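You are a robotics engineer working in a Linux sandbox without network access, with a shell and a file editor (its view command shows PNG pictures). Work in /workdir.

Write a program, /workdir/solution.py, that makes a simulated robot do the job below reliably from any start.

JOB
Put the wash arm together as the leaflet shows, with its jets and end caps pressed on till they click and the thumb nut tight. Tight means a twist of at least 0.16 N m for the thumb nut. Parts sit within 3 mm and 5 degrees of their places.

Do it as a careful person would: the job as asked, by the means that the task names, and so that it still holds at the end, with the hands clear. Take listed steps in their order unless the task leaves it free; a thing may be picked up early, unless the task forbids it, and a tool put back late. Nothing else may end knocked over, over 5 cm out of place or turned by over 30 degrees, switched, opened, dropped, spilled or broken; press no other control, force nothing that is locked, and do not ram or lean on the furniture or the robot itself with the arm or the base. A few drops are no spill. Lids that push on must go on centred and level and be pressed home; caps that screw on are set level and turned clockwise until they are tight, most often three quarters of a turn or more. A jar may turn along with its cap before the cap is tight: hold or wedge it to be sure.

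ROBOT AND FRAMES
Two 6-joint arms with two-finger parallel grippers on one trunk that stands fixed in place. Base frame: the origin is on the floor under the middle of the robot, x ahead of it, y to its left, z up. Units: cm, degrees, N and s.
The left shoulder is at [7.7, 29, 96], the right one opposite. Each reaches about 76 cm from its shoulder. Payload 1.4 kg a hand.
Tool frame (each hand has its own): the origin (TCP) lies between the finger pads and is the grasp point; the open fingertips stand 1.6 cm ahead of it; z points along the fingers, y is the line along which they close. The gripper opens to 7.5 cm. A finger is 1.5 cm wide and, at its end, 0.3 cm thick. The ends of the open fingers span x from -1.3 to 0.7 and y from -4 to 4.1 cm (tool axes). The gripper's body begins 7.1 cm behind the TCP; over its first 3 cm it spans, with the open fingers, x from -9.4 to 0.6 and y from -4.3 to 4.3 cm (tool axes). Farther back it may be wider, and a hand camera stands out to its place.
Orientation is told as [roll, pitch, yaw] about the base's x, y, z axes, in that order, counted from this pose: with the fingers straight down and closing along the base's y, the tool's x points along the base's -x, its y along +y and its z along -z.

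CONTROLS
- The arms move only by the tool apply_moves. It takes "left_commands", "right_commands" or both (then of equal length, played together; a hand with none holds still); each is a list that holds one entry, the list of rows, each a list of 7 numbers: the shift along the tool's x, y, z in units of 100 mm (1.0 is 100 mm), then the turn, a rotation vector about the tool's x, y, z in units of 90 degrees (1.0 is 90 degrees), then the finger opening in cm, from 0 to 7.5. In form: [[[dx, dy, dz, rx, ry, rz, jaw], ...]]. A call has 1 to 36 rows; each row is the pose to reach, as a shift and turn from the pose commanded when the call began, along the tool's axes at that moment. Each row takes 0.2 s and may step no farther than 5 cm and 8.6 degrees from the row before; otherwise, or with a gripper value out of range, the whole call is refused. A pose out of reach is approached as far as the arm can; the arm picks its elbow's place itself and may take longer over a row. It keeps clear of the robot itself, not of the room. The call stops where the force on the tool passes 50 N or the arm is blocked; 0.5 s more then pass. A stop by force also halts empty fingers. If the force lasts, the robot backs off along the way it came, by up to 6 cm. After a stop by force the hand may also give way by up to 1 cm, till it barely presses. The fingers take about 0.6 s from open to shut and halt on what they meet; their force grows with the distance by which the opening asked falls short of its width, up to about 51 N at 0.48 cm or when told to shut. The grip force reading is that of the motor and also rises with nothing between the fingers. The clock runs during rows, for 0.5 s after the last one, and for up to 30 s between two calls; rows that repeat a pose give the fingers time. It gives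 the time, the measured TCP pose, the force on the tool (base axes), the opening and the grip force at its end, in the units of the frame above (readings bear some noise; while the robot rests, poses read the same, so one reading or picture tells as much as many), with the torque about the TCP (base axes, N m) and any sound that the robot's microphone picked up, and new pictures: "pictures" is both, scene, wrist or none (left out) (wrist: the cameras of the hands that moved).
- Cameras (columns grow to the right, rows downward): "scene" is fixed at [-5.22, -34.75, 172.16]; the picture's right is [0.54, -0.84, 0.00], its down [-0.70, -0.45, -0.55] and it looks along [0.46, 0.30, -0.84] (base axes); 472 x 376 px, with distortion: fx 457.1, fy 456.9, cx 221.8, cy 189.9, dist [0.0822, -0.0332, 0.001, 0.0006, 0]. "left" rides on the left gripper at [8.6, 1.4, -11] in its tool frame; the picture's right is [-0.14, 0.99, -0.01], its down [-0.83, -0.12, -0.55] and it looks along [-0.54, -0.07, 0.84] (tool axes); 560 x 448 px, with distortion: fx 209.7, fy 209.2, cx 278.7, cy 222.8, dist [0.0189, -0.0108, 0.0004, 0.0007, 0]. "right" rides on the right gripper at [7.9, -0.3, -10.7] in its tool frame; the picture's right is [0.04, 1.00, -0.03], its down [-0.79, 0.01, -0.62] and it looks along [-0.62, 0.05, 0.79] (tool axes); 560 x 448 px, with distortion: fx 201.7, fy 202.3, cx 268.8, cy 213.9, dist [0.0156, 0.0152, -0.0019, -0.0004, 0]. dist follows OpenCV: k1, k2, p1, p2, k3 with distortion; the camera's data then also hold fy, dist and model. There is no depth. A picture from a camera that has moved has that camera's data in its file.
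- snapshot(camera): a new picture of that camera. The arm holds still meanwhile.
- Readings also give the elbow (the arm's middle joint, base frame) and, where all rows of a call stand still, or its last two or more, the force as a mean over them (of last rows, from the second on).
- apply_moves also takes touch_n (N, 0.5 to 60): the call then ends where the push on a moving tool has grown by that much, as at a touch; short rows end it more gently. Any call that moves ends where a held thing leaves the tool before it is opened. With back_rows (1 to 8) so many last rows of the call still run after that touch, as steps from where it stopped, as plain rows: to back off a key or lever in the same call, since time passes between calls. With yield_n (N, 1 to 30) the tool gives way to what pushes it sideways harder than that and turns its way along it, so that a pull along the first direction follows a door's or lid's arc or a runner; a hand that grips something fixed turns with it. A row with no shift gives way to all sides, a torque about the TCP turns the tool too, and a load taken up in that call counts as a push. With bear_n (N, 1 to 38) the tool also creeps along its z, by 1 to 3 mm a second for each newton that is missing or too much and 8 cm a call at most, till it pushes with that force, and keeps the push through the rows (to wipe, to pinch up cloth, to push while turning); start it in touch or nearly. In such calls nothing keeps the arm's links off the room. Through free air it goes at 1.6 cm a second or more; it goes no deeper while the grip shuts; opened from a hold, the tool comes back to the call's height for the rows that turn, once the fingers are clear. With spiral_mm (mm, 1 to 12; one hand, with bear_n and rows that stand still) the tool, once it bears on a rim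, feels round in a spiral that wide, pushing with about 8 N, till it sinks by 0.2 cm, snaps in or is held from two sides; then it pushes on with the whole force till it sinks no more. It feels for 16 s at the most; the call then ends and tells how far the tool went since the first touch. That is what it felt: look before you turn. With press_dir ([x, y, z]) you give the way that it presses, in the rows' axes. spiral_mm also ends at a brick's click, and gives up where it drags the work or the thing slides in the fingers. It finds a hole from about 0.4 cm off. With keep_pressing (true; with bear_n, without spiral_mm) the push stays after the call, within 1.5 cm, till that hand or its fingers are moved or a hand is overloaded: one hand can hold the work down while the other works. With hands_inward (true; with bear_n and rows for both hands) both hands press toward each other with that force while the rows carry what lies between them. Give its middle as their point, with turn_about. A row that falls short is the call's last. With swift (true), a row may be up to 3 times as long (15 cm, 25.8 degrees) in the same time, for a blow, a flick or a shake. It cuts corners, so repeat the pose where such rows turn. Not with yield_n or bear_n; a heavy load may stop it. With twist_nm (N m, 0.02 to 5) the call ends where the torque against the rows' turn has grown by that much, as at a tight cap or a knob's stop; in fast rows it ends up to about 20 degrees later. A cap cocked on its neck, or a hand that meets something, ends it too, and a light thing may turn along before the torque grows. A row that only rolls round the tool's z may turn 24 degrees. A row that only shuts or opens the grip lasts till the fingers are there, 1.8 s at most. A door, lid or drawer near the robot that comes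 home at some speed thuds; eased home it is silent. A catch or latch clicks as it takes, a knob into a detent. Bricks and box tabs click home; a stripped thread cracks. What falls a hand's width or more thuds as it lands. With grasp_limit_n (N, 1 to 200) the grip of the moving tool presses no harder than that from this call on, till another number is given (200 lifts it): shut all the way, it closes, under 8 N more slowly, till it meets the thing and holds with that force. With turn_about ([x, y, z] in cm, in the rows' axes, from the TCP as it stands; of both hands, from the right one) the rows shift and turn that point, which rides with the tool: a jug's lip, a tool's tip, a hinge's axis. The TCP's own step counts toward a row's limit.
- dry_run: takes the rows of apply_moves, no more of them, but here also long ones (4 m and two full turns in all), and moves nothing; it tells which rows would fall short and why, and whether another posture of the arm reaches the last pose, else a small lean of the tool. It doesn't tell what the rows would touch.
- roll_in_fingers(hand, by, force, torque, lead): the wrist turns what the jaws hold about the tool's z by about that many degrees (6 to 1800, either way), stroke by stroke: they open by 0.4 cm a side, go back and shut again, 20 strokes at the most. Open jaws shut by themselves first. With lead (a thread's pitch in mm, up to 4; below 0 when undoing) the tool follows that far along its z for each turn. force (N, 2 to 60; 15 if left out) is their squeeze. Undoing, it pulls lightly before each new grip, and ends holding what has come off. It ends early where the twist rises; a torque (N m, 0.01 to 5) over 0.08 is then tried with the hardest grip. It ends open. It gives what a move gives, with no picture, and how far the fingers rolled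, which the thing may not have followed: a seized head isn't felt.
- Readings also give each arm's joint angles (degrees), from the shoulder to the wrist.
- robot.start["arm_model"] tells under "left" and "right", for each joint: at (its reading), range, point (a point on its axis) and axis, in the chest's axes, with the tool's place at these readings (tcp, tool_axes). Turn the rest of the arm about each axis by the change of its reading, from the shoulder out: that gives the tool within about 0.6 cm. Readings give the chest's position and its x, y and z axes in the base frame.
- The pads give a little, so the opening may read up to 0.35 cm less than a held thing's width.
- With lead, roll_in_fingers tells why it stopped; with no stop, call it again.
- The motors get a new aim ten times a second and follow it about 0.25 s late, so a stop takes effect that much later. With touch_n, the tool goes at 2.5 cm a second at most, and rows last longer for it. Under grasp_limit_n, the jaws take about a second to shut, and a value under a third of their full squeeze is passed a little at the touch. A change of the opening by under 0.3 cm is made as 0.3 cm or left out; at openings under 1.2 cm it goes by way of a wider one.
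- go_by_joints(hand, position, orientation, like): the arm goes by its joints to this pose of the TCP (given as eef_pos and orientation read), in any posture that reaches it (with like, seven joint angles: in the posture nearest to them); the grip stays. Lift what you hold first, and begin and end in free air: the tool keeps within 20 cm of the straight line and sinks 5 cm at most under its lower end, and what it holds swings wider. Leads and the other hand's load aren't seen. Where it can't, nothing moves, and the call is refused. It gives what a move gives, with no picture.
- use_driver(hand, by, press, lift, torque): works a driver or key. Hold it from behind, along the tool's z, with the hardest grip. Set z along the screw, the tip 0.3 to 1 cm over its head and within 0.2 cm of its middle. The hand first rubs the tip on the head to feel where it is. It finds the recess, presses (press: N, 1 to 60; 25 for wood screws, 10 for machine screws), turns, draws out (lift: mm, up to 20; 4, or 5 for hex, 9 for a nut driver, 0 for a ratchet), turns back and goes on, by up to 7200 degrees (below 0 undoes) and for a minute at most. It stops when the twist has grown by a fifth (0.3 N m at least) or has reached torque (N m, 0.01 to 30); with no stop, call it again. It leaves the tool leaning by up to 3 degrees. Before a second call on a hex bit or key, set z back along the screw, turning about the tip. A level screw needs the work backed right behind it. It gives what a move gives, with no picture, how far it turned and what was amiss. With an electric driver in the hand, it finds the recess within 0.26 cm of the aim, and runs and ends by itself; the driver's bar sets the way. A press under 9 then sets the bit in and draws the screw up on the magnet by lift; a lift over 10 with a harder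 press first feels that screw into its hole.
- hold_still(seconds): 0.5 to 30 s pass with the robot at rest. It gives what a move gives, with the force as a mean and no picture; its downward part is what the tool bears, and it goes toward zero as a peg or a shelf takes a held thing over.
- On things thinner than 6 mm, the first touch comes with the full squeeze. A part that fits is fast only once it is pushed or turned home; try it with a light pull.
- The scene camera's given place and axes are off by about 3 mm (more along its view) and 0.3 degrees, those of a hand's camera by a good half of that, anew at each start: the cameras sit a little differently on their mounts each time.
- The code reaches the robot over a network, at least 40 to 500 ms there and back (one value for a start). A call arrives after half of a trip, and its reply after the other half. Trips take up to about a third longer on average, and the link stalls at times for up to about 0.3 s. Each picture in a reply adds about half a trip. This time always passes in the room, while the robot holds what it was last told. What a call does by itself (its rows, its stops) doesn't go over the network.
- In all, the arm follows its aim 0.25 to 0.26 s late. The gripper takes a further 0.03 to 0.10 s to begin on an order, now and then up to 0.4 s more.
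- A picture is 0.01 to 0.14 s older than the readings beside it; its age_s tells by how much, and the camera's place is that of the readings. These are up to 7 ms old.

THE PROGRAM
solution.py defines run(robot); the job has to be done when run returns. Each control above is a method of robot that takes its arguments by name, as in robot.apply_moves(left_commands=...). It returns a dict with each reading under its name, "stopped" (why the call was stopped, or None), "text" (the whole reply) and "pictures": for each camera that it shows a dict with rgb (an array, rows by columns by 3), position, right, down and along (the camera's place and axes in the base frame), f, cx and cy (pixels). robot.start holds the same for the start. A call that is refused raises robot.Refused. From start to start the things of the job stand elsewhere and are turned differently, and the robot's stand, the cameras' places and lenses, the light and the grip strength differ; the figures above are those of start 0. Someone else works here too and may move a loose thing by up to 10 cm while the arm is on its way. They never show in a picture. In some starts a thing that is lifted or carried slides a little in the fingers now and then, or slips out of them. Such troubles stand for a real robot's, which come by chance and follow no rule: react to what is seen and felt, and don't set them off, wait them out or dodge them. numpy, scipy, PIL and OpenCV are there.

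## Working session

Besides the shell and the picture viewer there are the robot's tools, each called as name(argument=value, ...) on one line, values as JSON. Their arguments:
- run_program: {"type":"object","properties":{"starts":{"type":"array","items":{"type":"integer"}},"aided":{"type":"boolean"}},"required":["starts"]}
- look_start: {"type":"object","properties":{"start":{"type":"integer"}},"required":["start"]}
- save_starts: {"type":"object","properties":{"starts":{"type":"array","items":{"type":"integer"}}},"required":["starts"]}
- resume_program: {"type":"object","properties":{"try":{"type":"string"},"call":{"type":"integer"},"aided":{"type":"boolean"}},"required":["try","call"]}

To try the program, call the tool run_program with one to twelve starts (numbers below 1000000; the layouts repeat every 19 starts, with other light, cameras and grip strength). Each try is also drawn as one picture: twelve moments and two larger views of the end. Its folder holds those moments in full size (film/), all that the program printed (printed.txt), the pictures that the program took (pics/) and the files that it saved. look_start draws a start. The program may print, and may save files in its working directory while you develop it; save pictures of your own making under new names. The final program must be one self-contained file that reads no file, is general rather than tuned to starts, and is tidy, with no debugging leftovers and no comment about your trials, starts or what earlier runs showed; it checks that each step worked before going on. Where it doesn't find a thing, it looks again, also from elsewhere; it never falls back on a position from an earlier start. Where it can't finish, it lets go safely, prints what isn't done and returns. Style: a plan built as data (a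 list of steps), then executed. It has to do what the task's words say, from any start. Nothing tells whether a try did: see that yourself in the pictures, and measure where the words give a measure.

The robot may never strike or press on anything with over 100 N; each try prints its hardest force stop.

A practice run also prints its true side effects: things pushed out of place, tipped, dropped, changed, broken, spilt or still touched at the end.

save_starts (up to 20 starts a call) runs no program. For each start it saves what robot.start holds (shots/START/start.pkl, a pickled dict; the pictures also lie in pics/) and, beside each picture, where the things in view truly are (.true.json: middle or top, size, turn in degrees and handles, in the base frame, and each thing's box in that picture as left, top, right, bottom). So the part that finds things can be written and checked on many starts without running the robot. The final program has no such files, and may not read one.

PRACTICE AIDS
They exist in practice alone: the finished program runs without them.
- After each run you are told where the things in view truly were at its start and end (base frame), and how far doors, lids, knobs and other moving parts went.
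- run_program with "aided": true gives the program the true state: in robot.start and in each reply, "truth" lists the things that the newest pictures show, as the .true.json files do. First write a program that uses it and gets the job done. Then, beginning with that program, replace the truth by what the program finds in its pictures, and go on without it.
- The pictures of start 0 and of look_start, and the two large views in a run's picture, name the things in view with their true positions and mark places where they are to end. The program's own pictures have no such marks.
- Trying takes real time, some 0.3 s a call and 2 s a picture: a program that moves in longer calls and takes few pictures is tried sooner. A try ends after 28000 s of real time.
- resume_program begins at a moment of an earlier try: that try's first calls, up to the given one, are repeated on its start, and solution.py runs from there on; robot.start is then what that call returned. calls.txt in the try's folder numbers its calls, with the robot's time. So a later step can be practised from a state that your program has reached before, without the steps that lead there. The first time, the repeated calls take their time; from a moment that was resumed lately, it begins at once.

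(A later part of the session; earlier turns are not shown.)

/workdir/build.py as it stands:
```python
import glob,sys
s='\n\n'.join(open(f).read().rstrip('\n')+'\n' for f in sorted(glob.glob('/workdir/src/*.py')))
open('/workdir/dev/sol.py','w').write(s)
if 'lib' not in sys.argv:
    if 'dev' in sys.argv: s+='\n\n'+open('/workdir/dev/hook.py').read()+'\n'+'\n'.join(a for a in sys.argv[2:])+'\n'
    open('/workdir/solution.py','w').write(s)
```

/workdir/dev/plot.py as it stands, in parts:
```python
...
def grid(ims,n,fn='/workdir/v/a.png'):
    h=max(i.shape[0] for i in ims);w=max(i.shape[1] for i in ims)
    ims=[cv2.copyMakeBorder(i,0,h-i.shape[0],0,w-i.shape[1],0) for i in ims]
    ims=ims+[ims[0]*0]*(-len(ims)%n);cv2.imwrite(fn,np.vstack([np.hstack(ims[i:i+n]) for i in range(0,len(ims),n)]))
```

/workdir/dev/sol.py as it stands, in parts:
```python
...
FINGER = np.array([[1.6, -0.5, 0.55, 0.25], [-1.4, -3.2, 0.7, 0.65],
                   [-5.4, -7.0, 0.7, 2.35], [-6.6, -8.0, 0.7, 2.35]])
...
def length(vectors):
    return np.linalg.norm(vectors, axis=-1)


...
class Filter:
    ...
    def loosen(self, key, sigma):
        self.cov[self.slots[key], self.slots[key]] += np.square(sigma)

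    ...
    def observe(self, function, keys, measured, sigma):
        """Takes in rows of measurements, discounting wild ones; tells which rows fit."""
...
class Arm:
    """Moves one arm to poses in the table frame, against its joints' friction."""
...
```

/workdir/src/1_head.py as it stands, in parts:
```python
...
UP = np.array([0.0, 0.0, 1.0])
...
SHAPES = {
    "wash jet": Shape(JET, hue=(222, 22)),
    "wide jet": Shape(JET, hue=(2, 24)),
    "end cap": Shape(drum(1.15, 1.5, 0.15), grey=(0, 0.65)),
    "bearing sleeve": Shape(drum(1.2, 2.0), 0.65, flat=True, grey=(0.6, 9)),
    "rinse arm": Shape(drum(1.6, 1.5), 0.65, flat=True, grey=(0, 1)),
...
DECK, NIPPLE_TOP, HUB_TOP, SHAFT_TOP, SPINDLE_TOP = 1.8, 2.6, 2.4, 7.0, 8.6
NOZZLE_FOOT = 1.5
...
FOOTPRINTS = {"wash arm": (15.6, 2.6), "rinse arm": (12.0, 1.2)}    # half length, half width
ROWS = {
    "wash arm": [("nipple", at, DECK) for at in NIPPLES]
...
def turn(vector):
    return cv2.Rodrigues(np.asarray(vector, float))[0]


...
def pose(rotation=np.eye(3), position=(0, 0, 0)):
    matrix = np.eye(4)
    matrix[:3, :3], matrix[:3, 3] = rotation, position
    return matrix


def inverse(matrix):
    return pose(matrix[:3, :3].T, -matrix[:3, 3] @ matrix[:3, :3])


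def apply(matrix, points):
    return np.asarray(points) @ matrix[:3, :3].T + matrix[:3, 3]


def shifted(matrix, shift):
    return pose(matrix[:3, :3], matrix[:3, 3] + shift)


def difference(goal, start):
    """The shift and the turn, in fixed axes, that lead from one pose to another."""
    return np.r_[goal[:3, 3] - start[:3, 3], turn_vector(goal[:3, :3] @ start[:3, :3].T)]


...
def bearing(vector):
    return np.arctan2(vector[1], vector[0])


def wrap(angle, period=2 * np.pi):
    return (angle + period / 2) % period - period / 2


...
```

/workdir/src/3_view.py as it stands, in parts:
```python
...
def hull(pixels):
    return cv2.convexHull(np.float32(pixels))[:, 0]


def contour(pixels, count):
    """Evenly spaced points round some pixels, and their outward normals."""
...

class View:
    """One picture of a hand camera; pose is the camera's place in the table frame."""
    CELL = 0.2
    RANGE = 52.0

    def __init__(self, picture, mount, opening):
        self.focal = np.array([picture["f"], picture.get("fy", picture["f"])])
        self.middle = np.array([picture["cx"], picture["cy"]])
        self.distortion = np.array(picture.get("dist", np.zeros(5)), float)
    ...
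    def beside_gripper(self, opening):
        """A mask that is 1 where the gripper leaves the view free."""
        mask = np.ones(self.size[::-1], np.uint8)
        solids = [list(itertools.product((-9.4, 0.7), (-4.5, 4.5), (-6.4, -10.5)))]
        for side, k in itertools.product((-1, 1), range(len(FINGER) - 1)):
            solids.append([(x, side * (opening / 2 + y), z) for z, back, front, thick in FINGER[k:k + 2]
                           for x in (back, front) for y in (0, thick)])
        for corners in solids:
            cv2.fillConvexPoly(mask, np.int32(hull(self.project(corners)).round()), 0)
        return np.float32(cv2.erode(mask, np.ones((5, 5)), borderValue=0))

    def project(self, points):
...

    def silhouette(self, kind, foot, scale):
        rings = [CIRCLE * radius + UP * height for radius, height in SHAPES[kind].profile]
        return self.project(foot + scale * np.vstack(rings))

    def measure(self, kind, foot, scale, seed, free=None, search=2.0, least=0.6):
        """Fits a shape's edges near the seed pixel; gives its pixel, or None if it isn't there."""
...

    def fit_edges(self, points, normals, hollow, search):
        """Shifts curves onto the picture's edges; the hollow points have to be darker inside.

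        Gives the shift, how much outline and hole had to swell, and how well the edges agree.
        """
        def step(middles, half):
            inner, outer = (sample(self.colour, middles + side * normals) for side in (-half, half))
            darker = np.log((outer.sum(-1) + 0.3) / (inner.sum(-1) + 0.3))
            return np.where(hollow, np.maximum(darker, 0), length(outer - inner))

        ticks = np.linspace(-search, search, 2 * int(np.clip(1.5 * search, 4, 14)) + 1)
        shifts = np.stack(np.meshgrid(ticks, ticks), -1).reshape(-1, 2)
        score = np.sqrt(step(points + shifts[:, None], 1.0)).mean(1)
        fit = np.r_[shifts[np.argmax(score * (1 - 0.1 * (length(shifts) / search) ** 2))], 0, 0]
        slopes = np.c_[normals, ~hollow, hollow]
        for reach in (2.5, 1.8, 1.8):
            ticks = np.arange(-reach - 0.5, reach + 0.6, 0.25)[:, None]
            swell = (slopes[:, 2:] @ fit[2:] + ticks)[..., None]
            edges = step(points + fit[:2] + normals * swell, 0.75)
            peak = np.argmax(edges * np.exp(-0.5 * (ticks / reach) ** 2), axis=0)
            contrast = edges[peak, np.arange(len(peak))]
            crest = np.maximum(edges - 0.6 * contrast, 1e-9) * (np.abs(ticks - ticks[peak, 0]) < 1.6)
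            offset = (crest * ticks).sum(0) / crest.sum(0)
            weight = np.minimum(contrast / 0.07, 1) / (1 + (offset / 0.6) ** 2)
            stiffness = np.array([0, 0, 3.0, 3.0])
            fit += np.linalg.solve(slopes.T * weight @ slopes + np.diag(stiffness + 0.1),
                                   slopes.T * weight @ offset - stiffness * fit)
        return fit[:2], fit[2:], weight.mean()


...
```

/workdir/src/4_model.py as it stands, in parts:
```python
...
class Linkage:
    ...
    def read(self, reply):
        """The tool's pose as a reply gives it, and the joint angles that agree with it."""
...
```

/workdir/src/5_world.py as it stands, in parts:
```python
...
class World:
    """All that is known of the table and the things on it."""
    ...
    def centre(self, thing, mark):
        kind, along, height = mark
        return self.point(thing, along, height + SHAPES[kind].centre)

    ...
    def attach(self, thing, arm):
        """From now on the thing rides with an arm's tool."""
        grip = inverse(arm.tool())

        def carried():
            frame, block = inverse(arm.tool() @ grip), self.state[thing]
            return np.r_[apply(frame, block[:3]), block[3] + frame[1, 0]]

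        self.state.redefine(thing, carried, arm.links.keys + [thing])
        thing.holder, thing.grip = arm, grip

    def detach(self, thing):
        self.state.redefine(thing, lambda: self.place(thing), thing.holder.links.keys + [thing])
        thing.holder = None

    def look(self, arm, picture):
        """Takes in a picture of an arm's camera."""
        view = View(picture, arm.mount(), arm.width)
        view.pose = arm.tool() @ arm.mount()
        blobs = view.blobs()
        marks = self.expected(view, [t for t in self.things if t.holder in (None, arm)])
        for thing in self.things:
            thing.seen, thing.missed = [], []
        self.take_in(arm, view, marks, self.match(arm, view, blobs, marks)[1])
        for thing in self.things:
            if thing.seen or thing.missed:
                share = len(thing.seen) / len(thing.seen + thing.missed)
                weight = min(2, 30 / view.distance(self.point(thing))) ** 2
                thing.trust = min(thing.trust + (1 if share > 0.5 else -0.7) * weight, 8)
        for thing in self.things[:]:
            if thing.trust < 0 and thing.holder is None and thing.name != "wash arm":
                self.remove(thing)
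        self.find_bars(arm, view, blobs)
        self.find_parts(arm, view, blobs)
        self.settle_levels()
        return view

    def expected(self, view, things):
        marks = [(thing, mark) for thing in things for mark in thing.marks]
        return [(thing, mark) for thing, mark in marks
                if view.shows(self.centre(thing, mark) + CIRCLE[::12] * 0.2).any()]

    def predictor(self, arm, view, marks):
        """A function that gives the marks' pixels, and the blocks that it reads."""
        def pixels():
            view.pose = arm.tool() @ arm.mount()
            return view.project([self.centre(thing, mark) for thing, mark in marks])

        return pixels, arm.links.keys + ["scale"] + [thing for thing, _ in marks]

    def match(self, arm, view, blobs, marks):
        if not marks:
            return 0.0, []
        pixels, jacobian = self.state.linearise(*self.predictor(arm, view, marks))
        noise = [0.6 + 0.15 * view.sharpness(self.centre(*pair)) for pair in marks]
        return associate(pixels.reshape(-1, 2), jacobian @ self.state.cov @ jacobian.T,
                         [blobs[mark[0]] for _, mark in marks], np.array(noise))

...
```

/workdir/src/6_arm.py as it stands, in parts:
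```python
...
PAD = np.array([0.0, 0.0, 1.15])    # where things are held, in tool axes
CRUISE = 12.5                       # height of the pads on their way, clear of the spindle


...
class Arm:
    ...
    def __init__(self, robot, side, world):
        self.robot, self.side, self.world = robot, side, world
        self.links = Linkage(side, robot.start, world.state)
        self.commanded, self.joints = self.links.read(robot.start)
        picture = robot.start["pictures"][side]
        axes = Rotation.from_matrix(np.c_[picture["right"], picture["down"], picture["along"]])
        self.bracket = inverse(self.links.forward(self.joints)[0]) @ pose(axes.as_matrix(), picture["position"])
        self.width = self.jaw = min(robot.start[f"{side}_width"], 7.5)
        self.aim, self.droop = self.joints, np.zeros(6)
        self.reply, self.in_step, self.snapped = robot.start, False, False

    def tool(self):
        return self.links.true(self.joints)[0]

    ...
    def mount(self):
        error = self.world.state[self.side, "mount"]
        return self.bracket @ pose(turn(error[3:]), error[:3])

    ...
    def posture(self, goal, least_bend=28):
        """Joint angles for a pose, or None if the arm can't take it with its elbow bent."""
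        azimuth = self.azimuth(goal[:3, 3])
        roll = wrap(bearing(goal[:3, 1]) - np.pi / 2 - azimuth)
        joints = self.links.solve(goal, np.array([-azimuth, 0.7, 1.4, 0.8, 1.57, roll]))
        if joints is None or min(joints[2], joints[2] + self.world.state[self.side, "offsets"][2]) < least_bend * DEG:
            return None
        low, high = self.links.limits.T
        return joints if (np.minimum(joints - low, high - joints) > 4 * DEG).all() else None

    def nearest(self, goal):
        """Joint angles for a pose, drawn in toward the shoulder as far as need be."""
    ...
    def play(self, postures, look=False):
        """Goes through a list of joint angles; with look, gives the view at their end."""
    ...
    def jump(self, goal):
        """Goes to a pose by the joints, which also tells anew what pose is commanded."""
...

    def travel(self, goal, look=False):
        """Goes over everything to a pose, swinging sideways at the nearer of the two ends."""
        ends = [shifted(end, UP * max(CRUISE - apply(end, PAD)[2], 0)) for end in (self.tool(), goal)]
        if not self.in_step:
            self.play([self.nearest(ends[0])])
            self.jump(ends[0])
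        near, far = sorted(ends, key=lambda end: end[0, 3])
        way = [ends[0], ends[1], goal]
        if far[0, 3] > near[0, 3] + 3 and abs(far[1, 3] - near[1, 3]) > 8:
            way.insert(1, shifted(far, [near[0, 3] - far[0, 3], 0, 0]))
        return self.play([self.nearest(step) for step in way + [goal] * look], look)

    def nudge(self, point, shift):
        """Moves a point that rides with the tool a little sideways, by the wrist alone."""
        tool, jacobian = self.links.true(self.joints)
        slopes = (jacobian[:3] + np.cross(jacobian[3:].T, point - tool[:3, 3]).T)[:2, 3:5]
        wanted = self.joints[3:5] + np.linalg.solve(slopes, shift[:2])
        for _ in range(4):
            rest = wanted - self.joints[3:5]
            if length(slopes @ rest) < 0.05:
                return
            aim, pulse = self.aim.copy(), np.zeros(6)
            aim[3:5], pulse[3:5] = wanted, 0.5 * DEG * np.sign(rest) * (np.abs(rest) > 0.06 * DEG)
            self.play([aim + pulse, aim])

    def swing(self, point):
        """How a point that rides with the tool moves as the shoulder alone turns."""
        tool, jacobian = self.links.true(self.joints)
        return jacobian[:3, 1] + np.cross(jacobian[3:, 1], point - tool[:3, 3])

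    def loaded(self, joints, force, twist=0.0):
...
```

View /workdir/v/a.png

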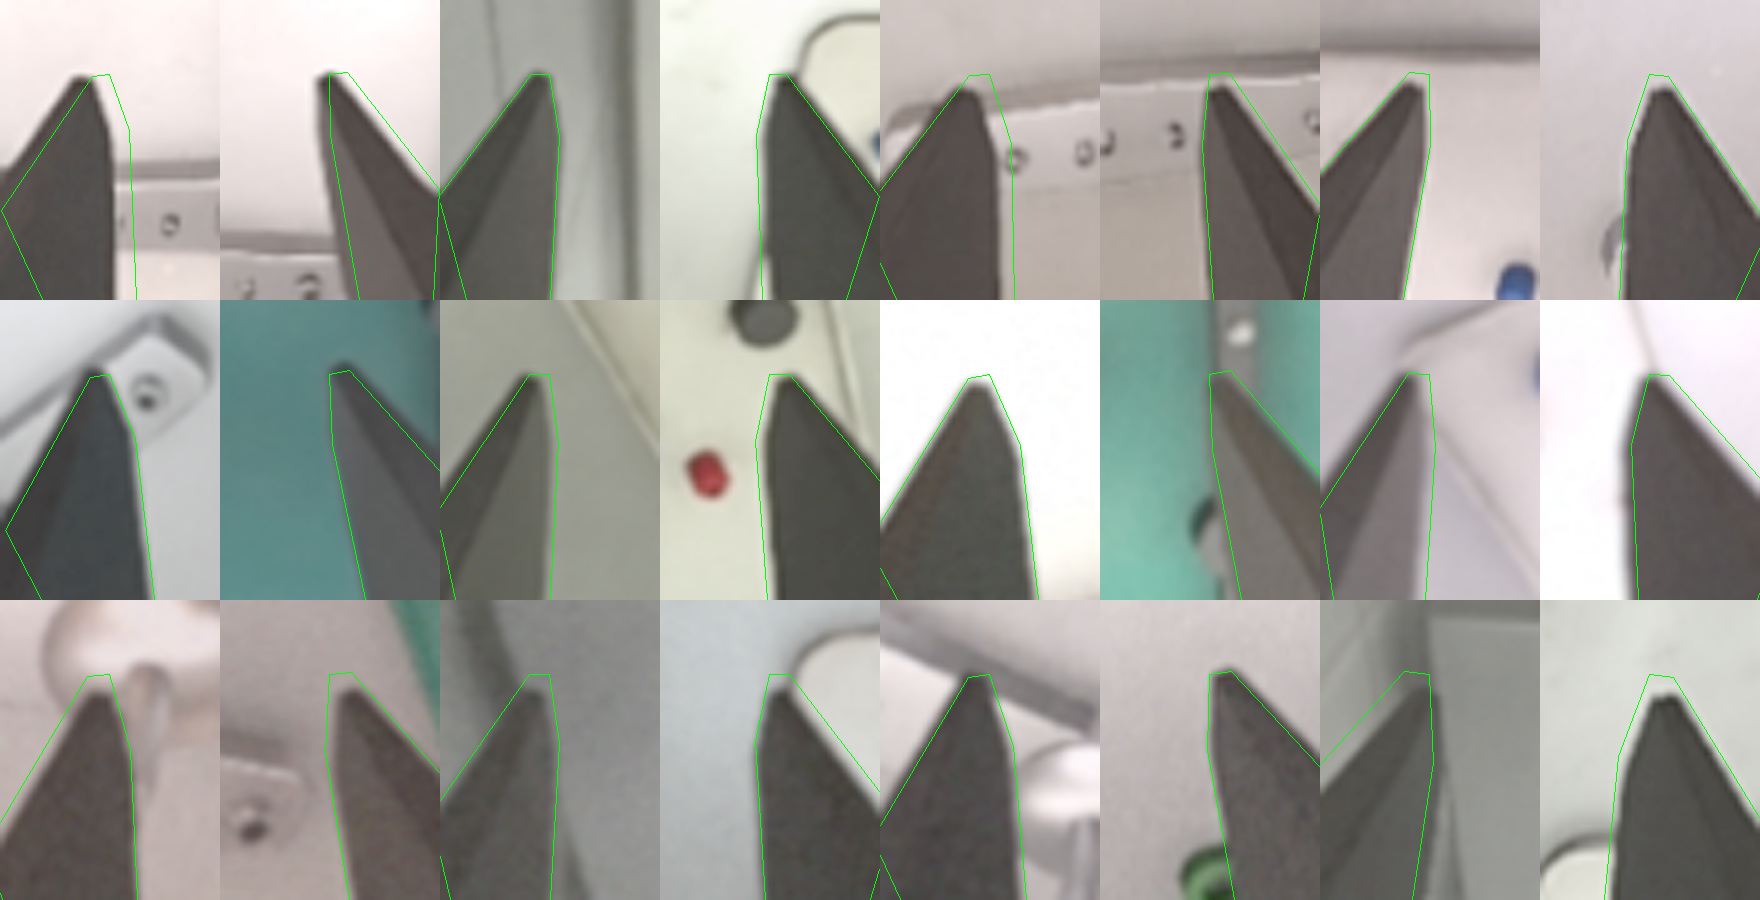

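View /workdir/start0/pics/000_scene.png

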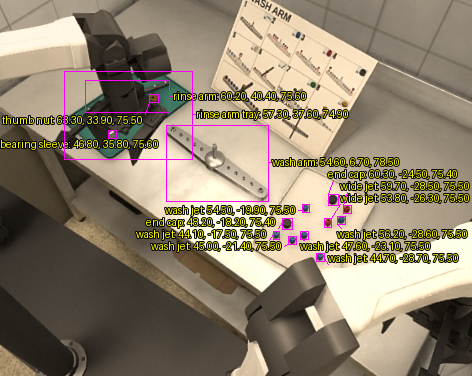

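```bash
cd /workdir && cat dev/c1.py dev/plot.py dev/lay.py; ls runs/008_start7 runs/008_start7/pics | head -40; python3 dev/lay.py "range(19)" | head -60
```

```text
import sys,pickle,time,types;sys.path.insert(0,'/workdir/dev')
from sol import *
from plot import grid
np.set_printoptions(suppress=True,linewidth=200,precision=2)
def draw(W,v,rgb):
    im=cv2.resize(rgb[...,::-1],None,fx=1.,fy=1.)
    for t in W.things:
        for m in t.marks:
            p=v.project(W.centre(t,m));c=(0,255,0) if m in t.seen else (0,0,255) if m in t.missed else (0,255,255)
            cv2.circle(im,tuple(np.int32(p*8)),12,c,-1,cv2.LINE_AA,3)
            if t.name not in ROWS: cv2.putText(im,t.name.split()[-1][0] if 'jet' not in t.name else t.name[1],tuple(np.int32(p+6)),0,.4,c)
    return im
def compare(W,TR):
    A=[];B=[];false=[];T=list(TR)
    for t in sorted(W.things,key=lambda t:-t.trust):
        p=W.point(t);c=[u for u in T if u['name']==t.name and np.hypot(*(p[:2]-u['centre'][:2]))<3]
        if c: u=min(c,key=lambda u:np.hypot(*(p[:2]-u['centre'][:2])));T.remove(u);A.append(complex(*p[:2]));B.append(complex(*u['centre'][:2]))
        else: false.append((t.name.split()[-1],*map(int,p[:2]),round(float(t.trust),1)))
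    A,B=np.array(A),np.array(B)
    if len(A)<3: return 'FAIL',false
    k=np.polyfit(A,B,1);e=abs(np.polyval(k,A)-B)
    w=[u for u in TR if u['name']=='wash arm'][0]
    return 'missing',[u['name'] for u in T],'false',false,'err %.2f max %.2f mapscale %.3f s %.3f/%.3f table %.2f'%(e.mean(),e.max(),abs(k[0]),W.scale*abs(k[0]),w['size'][0]/35,W.state['table'][0]-w['foot_top_z'][0]),'lev',''.join('?' if t.level is None else str(int(t.level>0)) for t in W.things)
if __name__=='__main__':
  for k in eval(sys.argv[1]):
    st,L=pickle.load(open(f'/workdir/runs/010_start{k}/log.pkl','rb'));robot=types.SimpleNamespace(start=st)
    W=World(st);arms={s:Arm(robot,s,W) for s in('left','right')};TR={};ims=[];t0=time.time();when={}
    for l in L:
        A=arms[l['side']];A.note(l['r'])
        if l['r']['pictures']:
            for t in l['r']['truth']:
                if t['name'] in SHAPES or t['name'] in ROWS: TR[t['name'],tuple(t['centre'])]=t
            v=W.look(A,l['r']['pictures'][l['side']]);ims.append(draw(W,v,l['r']['pictures'][l['side']]['rgb']))
            for n in ROWS:
                if W.named(n): when.setdefault(n[0],len(ims))
            if len(ims)==10: print(k,'survey',when,*compare(W,TR.values()))
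    print(k,'end %.1fs'%((time.time()-t0)/len(ims)),*compare(W,TR.values()))
    if len(sys.argv)>2: grid([ims[i] for i in eval(sys.argv[2])],3)
import cv2,numpy as np
COL=[(200,0,0),(0,140,0),(0,0,220),(0,150,200),(180,0,180),(150,150,0),(0,0,0),(120,120,120)]
def plot(ys,xs=None,title='',w=600,h=330,line=True):
    im=np.full((h,w,3),255,np.uint8);ys=[np.asarray(y,float) for y in ys]
    xs=[np.arange(len(y)) for y in ys] if xs is None else [np.asarray(x,float) for x in xs]
    x0,x1=min(x.min() for x in xs),max(x.max() for x in xs);y0,y1=min(y.min() for y in ys),max(y.max() for y in ys)
    X=lambda x:(45+(x-x0)/(x1-x0+1e-9)*(w-55));Y=lambda y:(h-20-(y-y0)/(y1-y0+1e-9)*(h-40))
    def ticks(a,b):
        s=10**np.floor(np.log10((b-a+1e-9)/4));s*=[m for m in (1,2,5,10) if (b-a)/(s*m)<9][0]
        return np.arange(np.ceil(a/s),np.floor(b/s)+1)*s
    for t in ticks(y0,y1): cv2.line(im,(45,int(Y(t))),(w,int(Y(t))),(225,)*3);cv2.putText(im,f'{t:.4g}',(2,int(Y(t))+4),0,.38,(0,0,0))
    for t in ticks(x0,x1): cv2.line(im,(int(X(t)),15),(int(X(t)),h-20),(225,)*3);cv2.putText(im,f'{t:.4g}',(int(X(t))-8,h-6),0,.38,(0,0,0))
    for k,(x,y) in enumerate(zip(xs,ys)):
        p=np.c_[X(x),Y(y)].astype(np.int32)
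        if line: cv2.polylines(im,[p],False,COL[k%8],1,cv2.LINE_AA)
        for a in p: cv2.circle(im,tuple(map(int,a)),2,COL[k%8],-1)
    cv2.putText(im,title,(50,12),0,.45,(0,0,0));return im
def grid(ims,n,fn='/workdir/v/a.png'):
    h=max(i.shape[0] for i in ims);w=max(i.shape[1] for i in ims)
    ims=[cv2.copyMakeBorder(i,0,h-i.shape[0],0,w-i.shape[1],0) for i in ims]
    ims=ims+[ims[0]*0]*(-len(ims)%n);cv2.imwrite(fn,np.vstack([np.hstack(ims[i:i+n]) for i in range(0,len(ims),n)]))
import json,glob,numpy as np,sys
def things(k):
    T=[]
    for f in glob.glob(f'/workdir/shots/{k}/pics/*.true.json'):
        for t in json.load(open(f))['things']:
            if not any(u['name']==t['name'] and u['centre']==t['centre'] for u in T): T.append(t)
    return T
if __name__=='__main__':
  for k in eval(sys.argv[1]):
    T=things(k);w=[t for t in T if t['name']=='wash arm'][0];c=np.array(w['centre'][:2]);a=np.radians(w['yaw']);u=np.array([np.cos(a),np.sin(a)]);u*=np.sign(u[1]);s=w['size'][0]/35
    r=lambda p,y:round(float(np.hypot(p[0]-6,p[1]-y)))
    print(k,k%19,c,round(w['yaw']%180),'s%.2f'%s,'L',[r(c+u*x*s,30) for x in(-15.6,0,15.6)],'R',[r(c+u*x*s,-30) for x in(-15.6,0,15.6)],' '.join(t['name'].split()[-1][:4]+('L%d'%r(t['centre'],30) if t['centre'][1]>c[1] else 'R%d/%d'%(r(t['centre'],-30),r(t['centre'],30))) for t in T if t['name'] in('bearing sleeve','thrust ring','thumb nut','rinse arm','end cap')),'jets',sorted(r(t['centre'],-30) for t in T if t['name'].endswith(' jet'))[::7])
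runs/008_start7:
calls.txt
film
film.png
pics
printed.txt
solution.py

runs/008_start7/pics:
000_left.json
000_left.png
000_right.json
000_right.png
000_scene.json
000_scene.png
0 0 [54.6  6.7] 82 s0.98 L [60, 54, 51] R [51, 61, 72] sleeL41 armL55 ringL51 capR44/64 capR55/77 nutL57 jets [39, 54]
1 1 [47.3 18.6] 106 s0.93 L [52, 43, 37] R [57, 64, 73] sleeL27 armL41 ringR58/65 capR47/56 capL35 nutL44 jets [37, 54]
2 2 [50.8  5.1] 124 s1.03 L [66, 51, 38] R [58, 57, 60] sleeL54 armL55 ringR48/74 capR39/59 capL45 nutL64 jets [32, 48]
3 3 [47.  23.6] 90 s0.93 L [46, 41, 42] R [57, 67, 79] sleeL30 armL39 ringR51/51 capL41 capR59/66 nutL47 jets [39, 58]
4 4 [48.5 20.9] 81 s1.05 L [47, 43, 46] R [53, 66, 81] sleeR46/52 armL48 ringL43 capL36 capR53/66 nutL54 jets [32, 48]
5 5 [50.3 18. ] 117 s1.07 L [58, 46, 37] R [62, 65, 73] sleeR48/61 armL41 ringR59/72 capL28 capL38 nutL45 jets [37, 55]
6 6 [46.3 27.8] 123 s0.95 L [51, 40, 34] R [66, 70, 77] sleeL30 armL44 ringR54/58 capR47/47 capL35 nutL43 jets [37, 55]
7 7 [46.5 -2.1] 73 s0.99 L [59, 52, 48] R [38, 49, 62] sleeR34/66 armL42 ringL33 capL41 capR45/77 nutL51 jets [30, 46]
8 8 [56.5  6.1] 71 s1.05 L [60, 56, 56] R [50, 62, 76] sleeL41 armL53 ringL50 capR44/64 capR51/78 nutL58 jets [30, 47]
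9 9 [50.5 23.5] 95 s0.99 L [51, 45, 44] R [60, 70, 81] sleeL39 armL48 ringR57/62 capR47/54 capL46 nutL55 jets [39, 60]
10 10 [49.6 18.3] 95 s1.03 L [53, 45, 42] R [55, 65, 77] sleeL41 armL45 ringR43/59 capL31 capR54/65 nutL48 jets [36, 55]
11 11 [45.5  5.1] 72 s0.97 L [53, 47, 45] R [40, 53, 66] sleeR50/74 armL37 ringL39 capR38/66 capL27 nutL44 jets [32, 52]
12 12 [46.9 10.6] 71 s1.06 L [50, 45, 46] R [43, 58, 73] sleeR45/59 armL39 ringR57/72 capL31 capL37 nutL50 jets [36, 54]
13 13 [54.1  6.2] 64 s0.99 L [56, 54, 56] R [47, 60, 74] sleeL41 armL52 ringR47/68 capR36/59 capL46 nutL53 jets [29, 46]
14 14 [50.5 -0.6] 102 s0.99 L [66, 54, 44] R [50, 53, 61] sleeL45 armL42 ringR53/79 capR41/68 capL37 nutL51 jets [34, 51]
15 15 [48.5  0.5] 48 s1.05 L [52, 52, 56] R [36, 52, 68] sleeL35 armL43 ringL47 capR46/68 capR58/79 nutL53 jets [39, 58]
16 16 [45.3 16.8] 95 s1.05 L [50, 41, 38] R [51, 61, 74] sleeL26 armL37 ringR58/68 capR49/58 capL33 nutL45 jets [40, 57]
17 17 [41.2 15.6] 80 s0.95 L [44, 38, 38] R [45, 58, 71] sleeR33/50 armL43 ringR36/60 capL31 capL38 nutL45 jets [21, 38]
18 18 [47.2  3.8] 105 s0.95 L [61, 49, 39] R [49, 53, 61] sleeR32/53 armL46 ringL41 capL32 capR41/66 nutL47 jets [22, 38]
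```

```bash
cd /workdir && python3 - <<'E'
import re
s=open('src/3_view.py').read()
s=s.replace('''    def silhouette(self, kind, foot, scale):''','''    def fingertip(self, side, opening):
        """The pixel of a finger's foremost inner corner, or None; pose has to be the mount's."""
        corners = finger_corners(side, opening, FINGER[:2])
        points, normals = contour(self.project(corners), 120)
        tip = self.project(corners[2])
        outer = (normals @ (self.project(corners[3]) - tip) > 0) | (opening > 1)
        used = (length(points - tip) < 14) & outer
        move, _, quality = self.fit_edges(points[used], normals[used], np.ones(used.sum(), bool), 8, 100)
        return tip + move if quality > 0.75 else None

    def silhouette(self, kind, foot, scale):''')
s=s.replace('''            solids.append([(x, side * (opening / 2 + y), z) for z, back, front, thick in FINGER[k:k + 2]
                           for x in (back, front) for y in (0, thick)])
''','''            solids.append(finger_corners(side, opening, FINGER[k:k + 2]))
''')
s=s.replace('''class View:''','''def finger_corners(side, opening, sections):
    return np.array([(x, side * (opening / 2 + y), z) for z, back, front, thickness in sections
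                     for x in (back, front) for y in (0, thickness)])


class View:''')
s=s.replace("def fit_edges(self, points, normals, hollow, search):","def fit_edges(self, points, normals, hollow, search, firmness=3.0):").replace("np.array([0, 0, 3.0, 3.0])","np.array([0, 0, firmness, firmness])")
open('src/3_view.py','w').write(s)
E
python3 build.py lib; cat > dev/c6.py <<'E'
from c1 import *
ims=[];R={}
for k in [1000,1001,1002,1003,1004,1005,1009,1010,1011,1012,1013,1015]:
    st,L=pickle.load(open(f'/workdir/runs/010_start{k}/log.pkl','rb'));robot=types.SimpleNamespace(start=st)
    for s in('left','right'):
        W=World(st);A=Arm(robot,s,W);out={}
        for r in [st]+[l['r'] for l in L if l['side']==s and l['r']['pictures']]:
            w=r[s+'_width'];v=View(r['pictures'][s],A.mount(),w)
            for sg in(-1,1):
                P=finger_corners(sg,w,FINGER[:2]);uv=v.project(P[2]);p=v.fingertip(sg,w)
                new=(round(w),sg) not in out
                out.setdefault((round(w),sg),[]).append(p-uv if p is not None else [np.nan]*2)
                if new and len(ims)<24 and p is not None:
                    im=cv2.resize(cv2.getRectSubPix(r['pictures'][s]['rgb'],(44,50),(float(p[0]),float(p[1]+15)))[...,::-1],None,fx=5,fy=5,interpolation=cv2.INTER_CUBIC)
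                    im=np.uint8(255*(im/255)**.6);cv2.polylines(im,[np.int32((hull(v.project(P))-uv-[0,15])*5+[109.5,124.5])],True,(0,255,0));ims.append(im)
        print(k,s[0],' | '.join('%d%s %5.1f %5.1f ~%.1f n%d'%(w,'-+'[sg>0],*np.nanmedian(x,0),np.nanstd(x,0).max(),np.isnan(x).sum()/2) for (w,sg),x in sorted(out.items())))
grid(ims,8)
E
python3 dev/c6.py 2>/dev/null
```

```text
1000 l 0-   3.1  -3.7 ~0.2 n0 | 0+   0.3  -3.1 ~2.1 n0 | 4-   0.7  -2.9 ~0.1 n0 | 4+   2.6  -3.5 ~0.2 n1 | 8-   0.4  -2.8 ~0.0 n0 | 8+   2.6  -3.8 ~0.0 n0
1000 r 0-   1.2   2.4 ~1.7 n0 | 0+  -1.1   1.5 ~0.3 n0 | 4-  -0.7   1.7 ~0.1 n0 | 4+   1.0   1.8 ~0.1 n0 | 8-  -0.6   0.7 ~0.0 n0 | 8+   1.1   2.1 ~0.0 n0
1001 l 0-  -0.7   3.2 ~0.7 n0 | 0+  -2.9   1.9 ~0.1 n0 | 4-  -3.0   1.9 ~0.1 n1 | 4+   0.3   2.0 ~0.2 n1 | 8-  -3.9   2.1 ~0.0 n0 | 8+   nan   nan ~nan n1
1001 r 0-  -1.9  -1.7 ~2.1 n0 | 0+  -3.9  -2.6 ~0.2 n0 | 4-  -3.5  -2.3 ~0.1 n1 | 4+  -1.8  -1.8 ~0.2 n0 | 8-  -3.5  -2.8 ~0.0 n0 | 8+  -1.7  -1.5 ~0.0 n0
1002 l 0-  -1.4   1.8 ~0.7 n1 | 0+  -3.3   0.7 ~1.0 n0 | 4-  -2.6   0.5 ~0.0 n1 | 4+  -1.7   0.3 ~0.0 n4 | 7-  -2.5   0.4 ~0.0 n0 | 7+  -1.7   0.3 ~0.0 n0
1002 r 0-   0.7  -1.9 ~0.0 n0 | 0+  -1.7  -2.4 ~0.1 n0 | 4-  -0.7  -2.0 ~0.1 n0 | 4+  -0.2  -2.2 ~0.0 n0 | 7-  -0.6  -2.0 ~0.0 n0 | 7+  -0.1  -2.1 ~0.0 n0
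1003 l 0-   0.7  -0.8 ~0.1 n0 | 0+  -2.5  -0.4 ~1.4 n0 | 3-  -1.6  -0.2 ~0.2 n1 | 3+  -0.1  -0.0 ~0.0 n3 | 7-  -1.3  -0.2 ~0.0 n0 | 7+  -0.5  -0.5 ~0.0 n0
1003 r 0-  -3.7  -0.0 ~0.1 n0 | 0+  -6.6  -0.5 ~0.2 n0 | 3-  -6.3  -0.1 ~0.0 n0 | 3+  -3.9   0.7 ~0.1 n0 | 7-  -6.5  -0.3 ~0.0 n0 | 7+  -3.8   0.3 ~0.0 n0
1004 l 0-   3.2   1.3 ~2.4 n0 | 0+   0.6   1.4 ~0.1 n0 | 4-   0.6   2.0 ~0.1 n0 | 4+   2.9   1.1 ~0.2 n1 | 8-   0.2   2.2 ~0.0 n0 | 8+   3.2   0.6 ~0.0 n0
1004 r 0-   1.4   0.7 ~0.1 n0 | 0+  -1.0  -0.2 ~0.2 n0 | 4-  -0.9   0.2 ~0.1 n0 | 4+   1.1  -0.2 ~0.2 n0 | 8-  -0.5  -0.5 ~0.0 n0 | 8+   1.4  -0.1 ~0.0 n0
1005 l 0-   0.2   1.8 ~1.7 n0 | 0+  -2.1   2.1 ~0.2 n0 | 4-  -1.3   2.1 ~0.1 n0 | 4+  -0.1   2.3 ~0.1 n2 | 8-  -1.4   2.2 ~0.0 n0 | 8+  -0.3   2.2 ~0.0 n0
1005 r 0-  -1.2  -1.7 ~0.1 n0 | 0+  -3.3  -2.1 ~0.1 n0 | 4-  -3.4  -2.3 ~0.0 n1 | 4+  -0.7  -2.1 ~0.1 n0 | 8-  -4.3  -2.2 ~0.0 n0 | 8+   0.1  -2.2 ~0.0 n0
1009 l 0-   1.8  -4.3 ~0.0 n1 | 0+  -0.2  -4.2 ~0.0 n0 | 4-  -0.4  -4.4 ~0.1 n0 | 4+   1.9  -4.4 ~0.0 n4 | 8-  -1.1  -4.3 ~0.0 n0 | 8+   2.6  -4.5 ~0.0 n0
1009 r 0-   2.4  -2.4 ~0.3 n0 | 0+   0.2  -3.6 ~4.2 n0 | 4-   0.4  -3.4 ~0.3 n0 | 4+   2.3  -3.0 ~0.0 n0 | 8-  -0.0  -3.8 ~0.0 n0 | 8+   2.8  -2.7 ~0.0 n0
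1010 l 0-   1.3   0.3 ~0.1 n0 | 0+  -0.2   4.3 ~0.7 n0 | 4-  -0.8   0.3 ~0.1 n1 | 4+   0.8   0.2 ~0.1 n0 | 8-  -1.0   0.6 ~0.0 n0 | 8+   0.8   0.2 ~0.0 n0
1010 r 0-  -2.5   1.1 ~1.9 n0 | 0+  -5.4  -0.0 ~0.1 n0 | 4-  -4.6   0.7 ~0.1 n0 | 4+  -3.0   0.8 ~0.1 n0 | 8-  -4.5   0.6 ~0.0 n0 | 8+  -2.9   1.0 ~0.0 n0
1011 l 0-   2.3   1.0 ~2.0 n1 | 0+   0.0   0.8 ~1.7 n0 | 4-   0.3   0.5 ~0.3 n0 | 4+   2.4   0.6 ~0.4 n3 | 8-  -0.1   0.8 ~0.0 n0 | 8+   2.3   0.7 ~0.0 n0
1011 r 0-  -1.2   1.9 ~0.2 n0 | 0+  -4.0   1.9 ~2.1 n0 | 4-  -3.3   2.1 ~0.2 n0 | 4+  -2.0   2.3 ~0.1 n0 | 8-  -2.9   1.9 ~0.0 n0 | 8+  -2.0   2.5 ~0.0 n0
1012 l 0-  -0.5  -0.4 ~0.1 n0 | 0+  -1.8  -0.0 ~1.5 n0 | 4-  -2.1  -0.6 ~0.1 n0 | 4+   0.0  -0.6 ~0.1 n1 | 7-  -3.0  -0.5 ~0.0 n0 | 7+   0.4  -0.5 ~0.0 n0
1012 r 0-   0.1  -1.3 ~2.2 n0 | 0+  -0.5   0.3 ~0.6 n0 | 4-  -0.5  -2.6 ~0.1 n0 | 4+  -0.3  -2.5 ~0.5 n0 | 7-  -0.3  -2.8 ~0.0 n0 | 7+  -0.3  -2.2 ~0.0 n0
1013 l 0-   3.0   2.7 ~0.1 n0 | 0+   0.3   3.0 ~0.1 n2 | 4-   1.3   3.0 ~0.1 n0 | 4+   2.1   3.0 ~0.4 n0 | 8-   1.5   3.5 ~0.0 n0 | 8+   1.4   2.7 ~0.0 n0
1013 r 0-  -1.5   0.3 ~3.0 n0 | 0+  -3.9  -0.8 ~0.7 n0 | 4-  -3.0  -0.4 ~0.2 n0 | 4+  -2.2  -0.6 ~0.1 n0 | 8-  -2.3  -0.5 ~0.0 n0 | 8+  -2.5  -0.6 ~0.0 n0
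1015 l 0-   1.5  -0.1 ~0.1 n0 | 0+  -0.8   0.5 ~1.1 n0 | 4-  -0.5   0.4 ~0.2 n1 | 4+   1.2   0.1 ~0.2 n2 | 8-  -0.7   0.7 ~0.0 n0 | 8+   1.2   0.0 ~0.0 n0
1015 r 0-  -2.2  -4.2 ~0.1 n0 | 0+  -4.1  -3.9 ~2.4 n0 | 4-  -3.9  -4.3 ~0.1 n0 | 4+  -2.4  -4.0 ~0.1 n0 | 8-  -3.8  -4.6 ~0.0 n0 | 8+  -2.2  -3.6 ~0.0 n0
```

```bash
cd /workdir && python3 - <<'E'
s=open('src/3_view.py').read()
s=s.replace('''        outer = (normals @ (self.project(corners[3]) - tip) > 0) | (opening > 1)
        used = (length(points - tip) < 14) & outer
''','''        used = length(points - tip) < 14
''')
s=s.replace("side * (opening / 2 + y), z) for z, back, front, thickness in sections","side * (opening / 2 + 0.065 + y), z) for z, back, front, thickness in sections")
open('src/3_view.py','w').write(s)

s=open('src/5_world.py').read()
s=s.replace('''        view = View(picture, arm.mount(), arm.width)
        view.pose = arm.tool() @ arm.mount()
        blobs = view.blobs()
''','''        view = View(picture, arm.mount(), arm.width)
        if arm.load is None and arm.width > 2.5 and arm.pad()[2] > 4.5:
            self.sight_fingers(arm, view)
        view.pose = arm.tool() @ arm.mount()
        if arm.load:
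            self.follow_slip(arm, view)
        blobs = view.blobs()
''')
s=s.replace('''    def expected(self, view, things):''','''    def sight_fingers(self, arm, view):
        """Learns from the open fingertips how the camera sits on the hand."""
        tips = {side: view.fingertip(side, arm.width) for side in (-1, 1)}
        tips = {side: pixel for side, pixel in tips.items() if pixel is not None}

        def pixels():
            view.pose = arm.mount()
            return view.project([finger_corners(side, arm.width, FINGER)[2] for side in tips])

        if len(tips) == 2:
            self.state.observe(pixels, [(arm.side, "mount")], list(tips.values()), 0.6)

    def follow_slip(self, arm, view):
        """Moves a held thing to where it shows, if it has slid in the fingers."""
        thing, mark = arm.load, arm.load.marks[0]
        seed = view.project(self.centre(thing, mark))
        pixel = view.measure(mark[0], self.point(thing), self.scale, seed, search=8)
        if pixel is not None and length(pixel - seed) > 1.2:
            self.state.loosen(thing, [0.08, 0.08, 0.4, 0.03])
            self.state.observe(*self.predictor(arm, view, [(thing, mark)]), pixel, 0.7)

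    def expected(self, view, things):''')
s=s.replace("        thing.holder, thing.grip = arm, grip\n","        thing.holder, thing.grip, arm.load = arm, grip, thing\n")
s=s.replace("        thing.holder = None\n\n","""        thing.holder.load = thing.holder = None

    def carrying(self, thing, foot, heading):
        \"\"\"The tool pose at a heading that holds a thing upright with its foot at a point.\"\"\"
        at_grasp = inverse(thing.grip)
        spin = turn(UP * (heading - heading_of(at_grasp)))
        return pose(spin, foot - spin @ self.state[thing][:3]) @ at_grasp

""")
s=s.replace("[blobs[mark[0]] for _, mark in marks], np.array(noise))","[blobs[mark[0]][:0 if thing.holder else None] for thing, mark in marks], np.array(noise))")
s+='''
    def posts(self, without=None):
        """All that stands on the table, as rows of x, y, top and radius of upright cylinders."""
        rows = [[0, 0, 0, 0]]
        for thing in self.things:
            if thing is without or thing.holder:
                continue
            posts = [(along, height + SHAPES[kind].height, SHAPES[kind].radius) for kind, along, height in thing.marks]
            rows += [np.r_[self.point(thing, along, top), radius * self.scale]
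                     for along, top, radius in posts + BODIES.get(thing.name, [])]
        return np.array(rows)
'''
open('src/5_world.py','w').write(s)

s=open('src/1_head.py').read()
s=s.replace('''def wrap(''','''def heading_of(tool):
    return bearing(tool[:3, 1]) - np.pi / 2


def wrap(''')
s=s.replace('''ROWS = {''','''BODIES = {      # upright cylinders that stand for them: place along, top, radius
    "wash arm": [(at, DECK, 2.4 - abs(at) / 20) for at in range(-16, 17, 2)]
    + [(0, HUB_TOP, 2.8), (0, SPINDLE_TOP, 0.6)],
    "rinse arm": [(at, NOZZLE_FOOT, 0.8) for at in np.linspace(-12.4, 12.4, 25)],
}
ROWS = {''')
open('src/1_head.py','w').write(s)

s=open('src/6_arm.py').read()
s=s.replace("wrap(bearing(goal[:3, 1]) - np.pi / 2 - azimuth)","wrap(heading_of(goal) - azimuth)")
s=s.replace("        self.reply, self.in_step, self.snapped = robot.start, False, False\n","        self.reply, self.in_step, self.snapped = robot.start, False, False\n        self.load = None\n")
s=s.replace("CRUISE = 12.5                       # height of the pads on their way, clear of the spindle\n","HEADROOM = 3.6                      # of the pads over what they pass on their way\n")
a=s.index("    def travel(");b=s.index("    def nudge(")
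s=s[:a]+'''    def travel(self, goal, look=False):
        """Goes over everything to a pose, swinging sideways at the nearer of the two ends."""
        if not self.in_step:
            self.play([self.nearest(self.overhead(self.tool(), 6))])
            self.jump(self.tool())
        start = self.tool()
        corners = [apply(start, PAD), apply(goal, PAD)]
        near, far = sorted(corners, key=lambda corner: corner[0])
        if far[0] > near[0] + 3 and abs(far[1] - near[1]) > 8:
            corners.insert(1, np.r_[max(near[0], min(far[0], 38)), far[1:]])
        run = np.r_[0, np.cumsum(length(np.diff(corners, axis=0)) + 1e-6)]
        spin = difference(goal, start)[3:]
        way = []
        for share in np.linspace(0, 1, int(run[-1] / 3) + 2):
            rotation = turn(spin * share) @ start[:3, :3]
            point = [np.interp(share * run[-1], run, axis) for axis in np.transpose(corners)]
            way.append(self.overhead(pose(rotation, point - rotation @ PAD)))
        return self.play([self.nearest(step) for step in way + [goal] * (1 + look)], look)

    def overhead(self, tool, extra=0.0):
        """A pose, raised if need be to clear whatever stands near it."""
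        posts, pad = self.world.posts(), apply(tool, PAD)
        width = 5 + 13 * bool(self.load and self.load.name in BODIES)
        tops = posts[:, 2] - np.maximum(length(posts[:, :2] - pad[:2]) - posts[:, 3] - width, 0)
        return shifted(tool, UP * max(max(tops.max(), 2.4) + HEADROOM + extra - pad[2], 0))

    def look(self):
        return self.world.look(self, self.robot.snapshot(camera=self.side)["pictures"][self.side])

'''+s[b:]
open('src/6_arm.py','w').write(s)
E
cat runs/008_start7/solution.py; cat runs/008_start7/printed.txt | head -70; head -20 runs/008_start7/calls.txt
```

```text
import sys;sys.path.insert(0,'/workdir/dev')
from kin import *
def run(robot):
    A=Arm(robot,'right');rng=np.random.default_rng(1)
    for p,lean in (([42,-30,81],12),([61,-30,81],20)):
        T=P(p,[0,-lean,15]);A.jump(shift(T,[0,0,3]));A.go(T);settle(A,T);q0=A.ch.ik(T,A.q);W=np.array([0,0,0,1,1,0.]);db=np.radians(.5)*W
        for mode in 'ABCDE':
            E=[]
            for k in range(10):
                q=q0+np.radians(rng.normal(0,.25,6))*W;a=A.q;sg=np.sign(q-a)
                rows=dict(A=[q+db*2.6*(1-i/8)*(-1)**i for i in range(9)],B=[q+sg*db,q],C=[q-db*4,q-db*4,q+db*.6,q+db*.6,q],D=[q-db*5,q-db*3.5,q-db*2,q-db*.6,q+db*.7,q+db*.7,q],E=[q+db*2*(1-i/20)*(-1)**i for i in range(15)]+[q])[mode]
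                A.path([A.ch.fk(x) for x in rows]);E.append(np.degrees(A.q-np.where(W>0,q,a)))
            print(lean,mode,np.mean(E,0).round(2)[3:5],np.std(E,0).round(2))
        E=[]
        for k in range(6):
            settle(A,T);a=A.q;A.path([A.ch.fk(q0+np.radians([0,v,0,0,0,0])) for v in (.5,.9,1.2,1.5,1.7)]);E.append(np.degrees(A.q-a))
        print(lean,'j1',np.mean(E,0).round(2),np.std(E,0).round(2))
12 A [ 0.   -0.01] [0.07 0.02 0.03 0.13 0.11 0.06]
12 B [0.12 0.06] [0.07 0.01 0.03 0.1  0.12 0.02]
12 C [-0.14 -0.04] [0.06 0.01 0.02 0.2  0.13 0.06]
12 D [-0.09 -0.11] [0.04 0.04 0.02 0.2  0.08 0.08]
12 E [0.04 0.07] [0.07 0.02 0.02 0.12 0.08 0.06]
12 j1 [-0.    0.93  0.01 -0.02 -0.03  0.02] [0.05 0.12 0.06 0.11 0.03 0.08]
20 A [ 0.07 -0.01] [0.11 0.04 0.69 0.25 0.09 0.04]
20 B [-0.08  0.03] [0.08 0.02 0.31 0.26 0.17 0.06]
20 C [-0.07 -0.15] [0.08 0.05 0.87 0.39 0.08 0.03]
20 D [-0.02 -0.17] [0.09 0.03 0.46 0.27 0.11 0.05]
20 E [0.16 0.  ] [0.07 0.07 0.7  0.31 0.1  0.04]
20 j1 [ 0.01  0.49  0.4  -0.42 -0.02 -0.01] [0.05 0.15 0.46 0.32 0.02 0.02]
1 1.1 s go_by_joints
2 2.0 s apply_moves
3 5.3 s apply_moves
4 7.8 s apply_moves
5 10.2 s apply_moves
6 12.7 s apply_moves
7 15.2 s apply_moves
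8 17.6 s apply_moves
9 20.1 s apply_moves
10 22.5 s apply_moves
11 25.0 s apply_moves
12 27.5 s apply_moves
13 30.0 s apply_moves
14 31.0 s apply_moves
15 32.1 s apply_moves
16 33.1 s apply_moves
17 34.2 s apply_moves
18 35.3 s apply_moves
19 36.3 s apply_moves
20 37.4 s apply_moves
```

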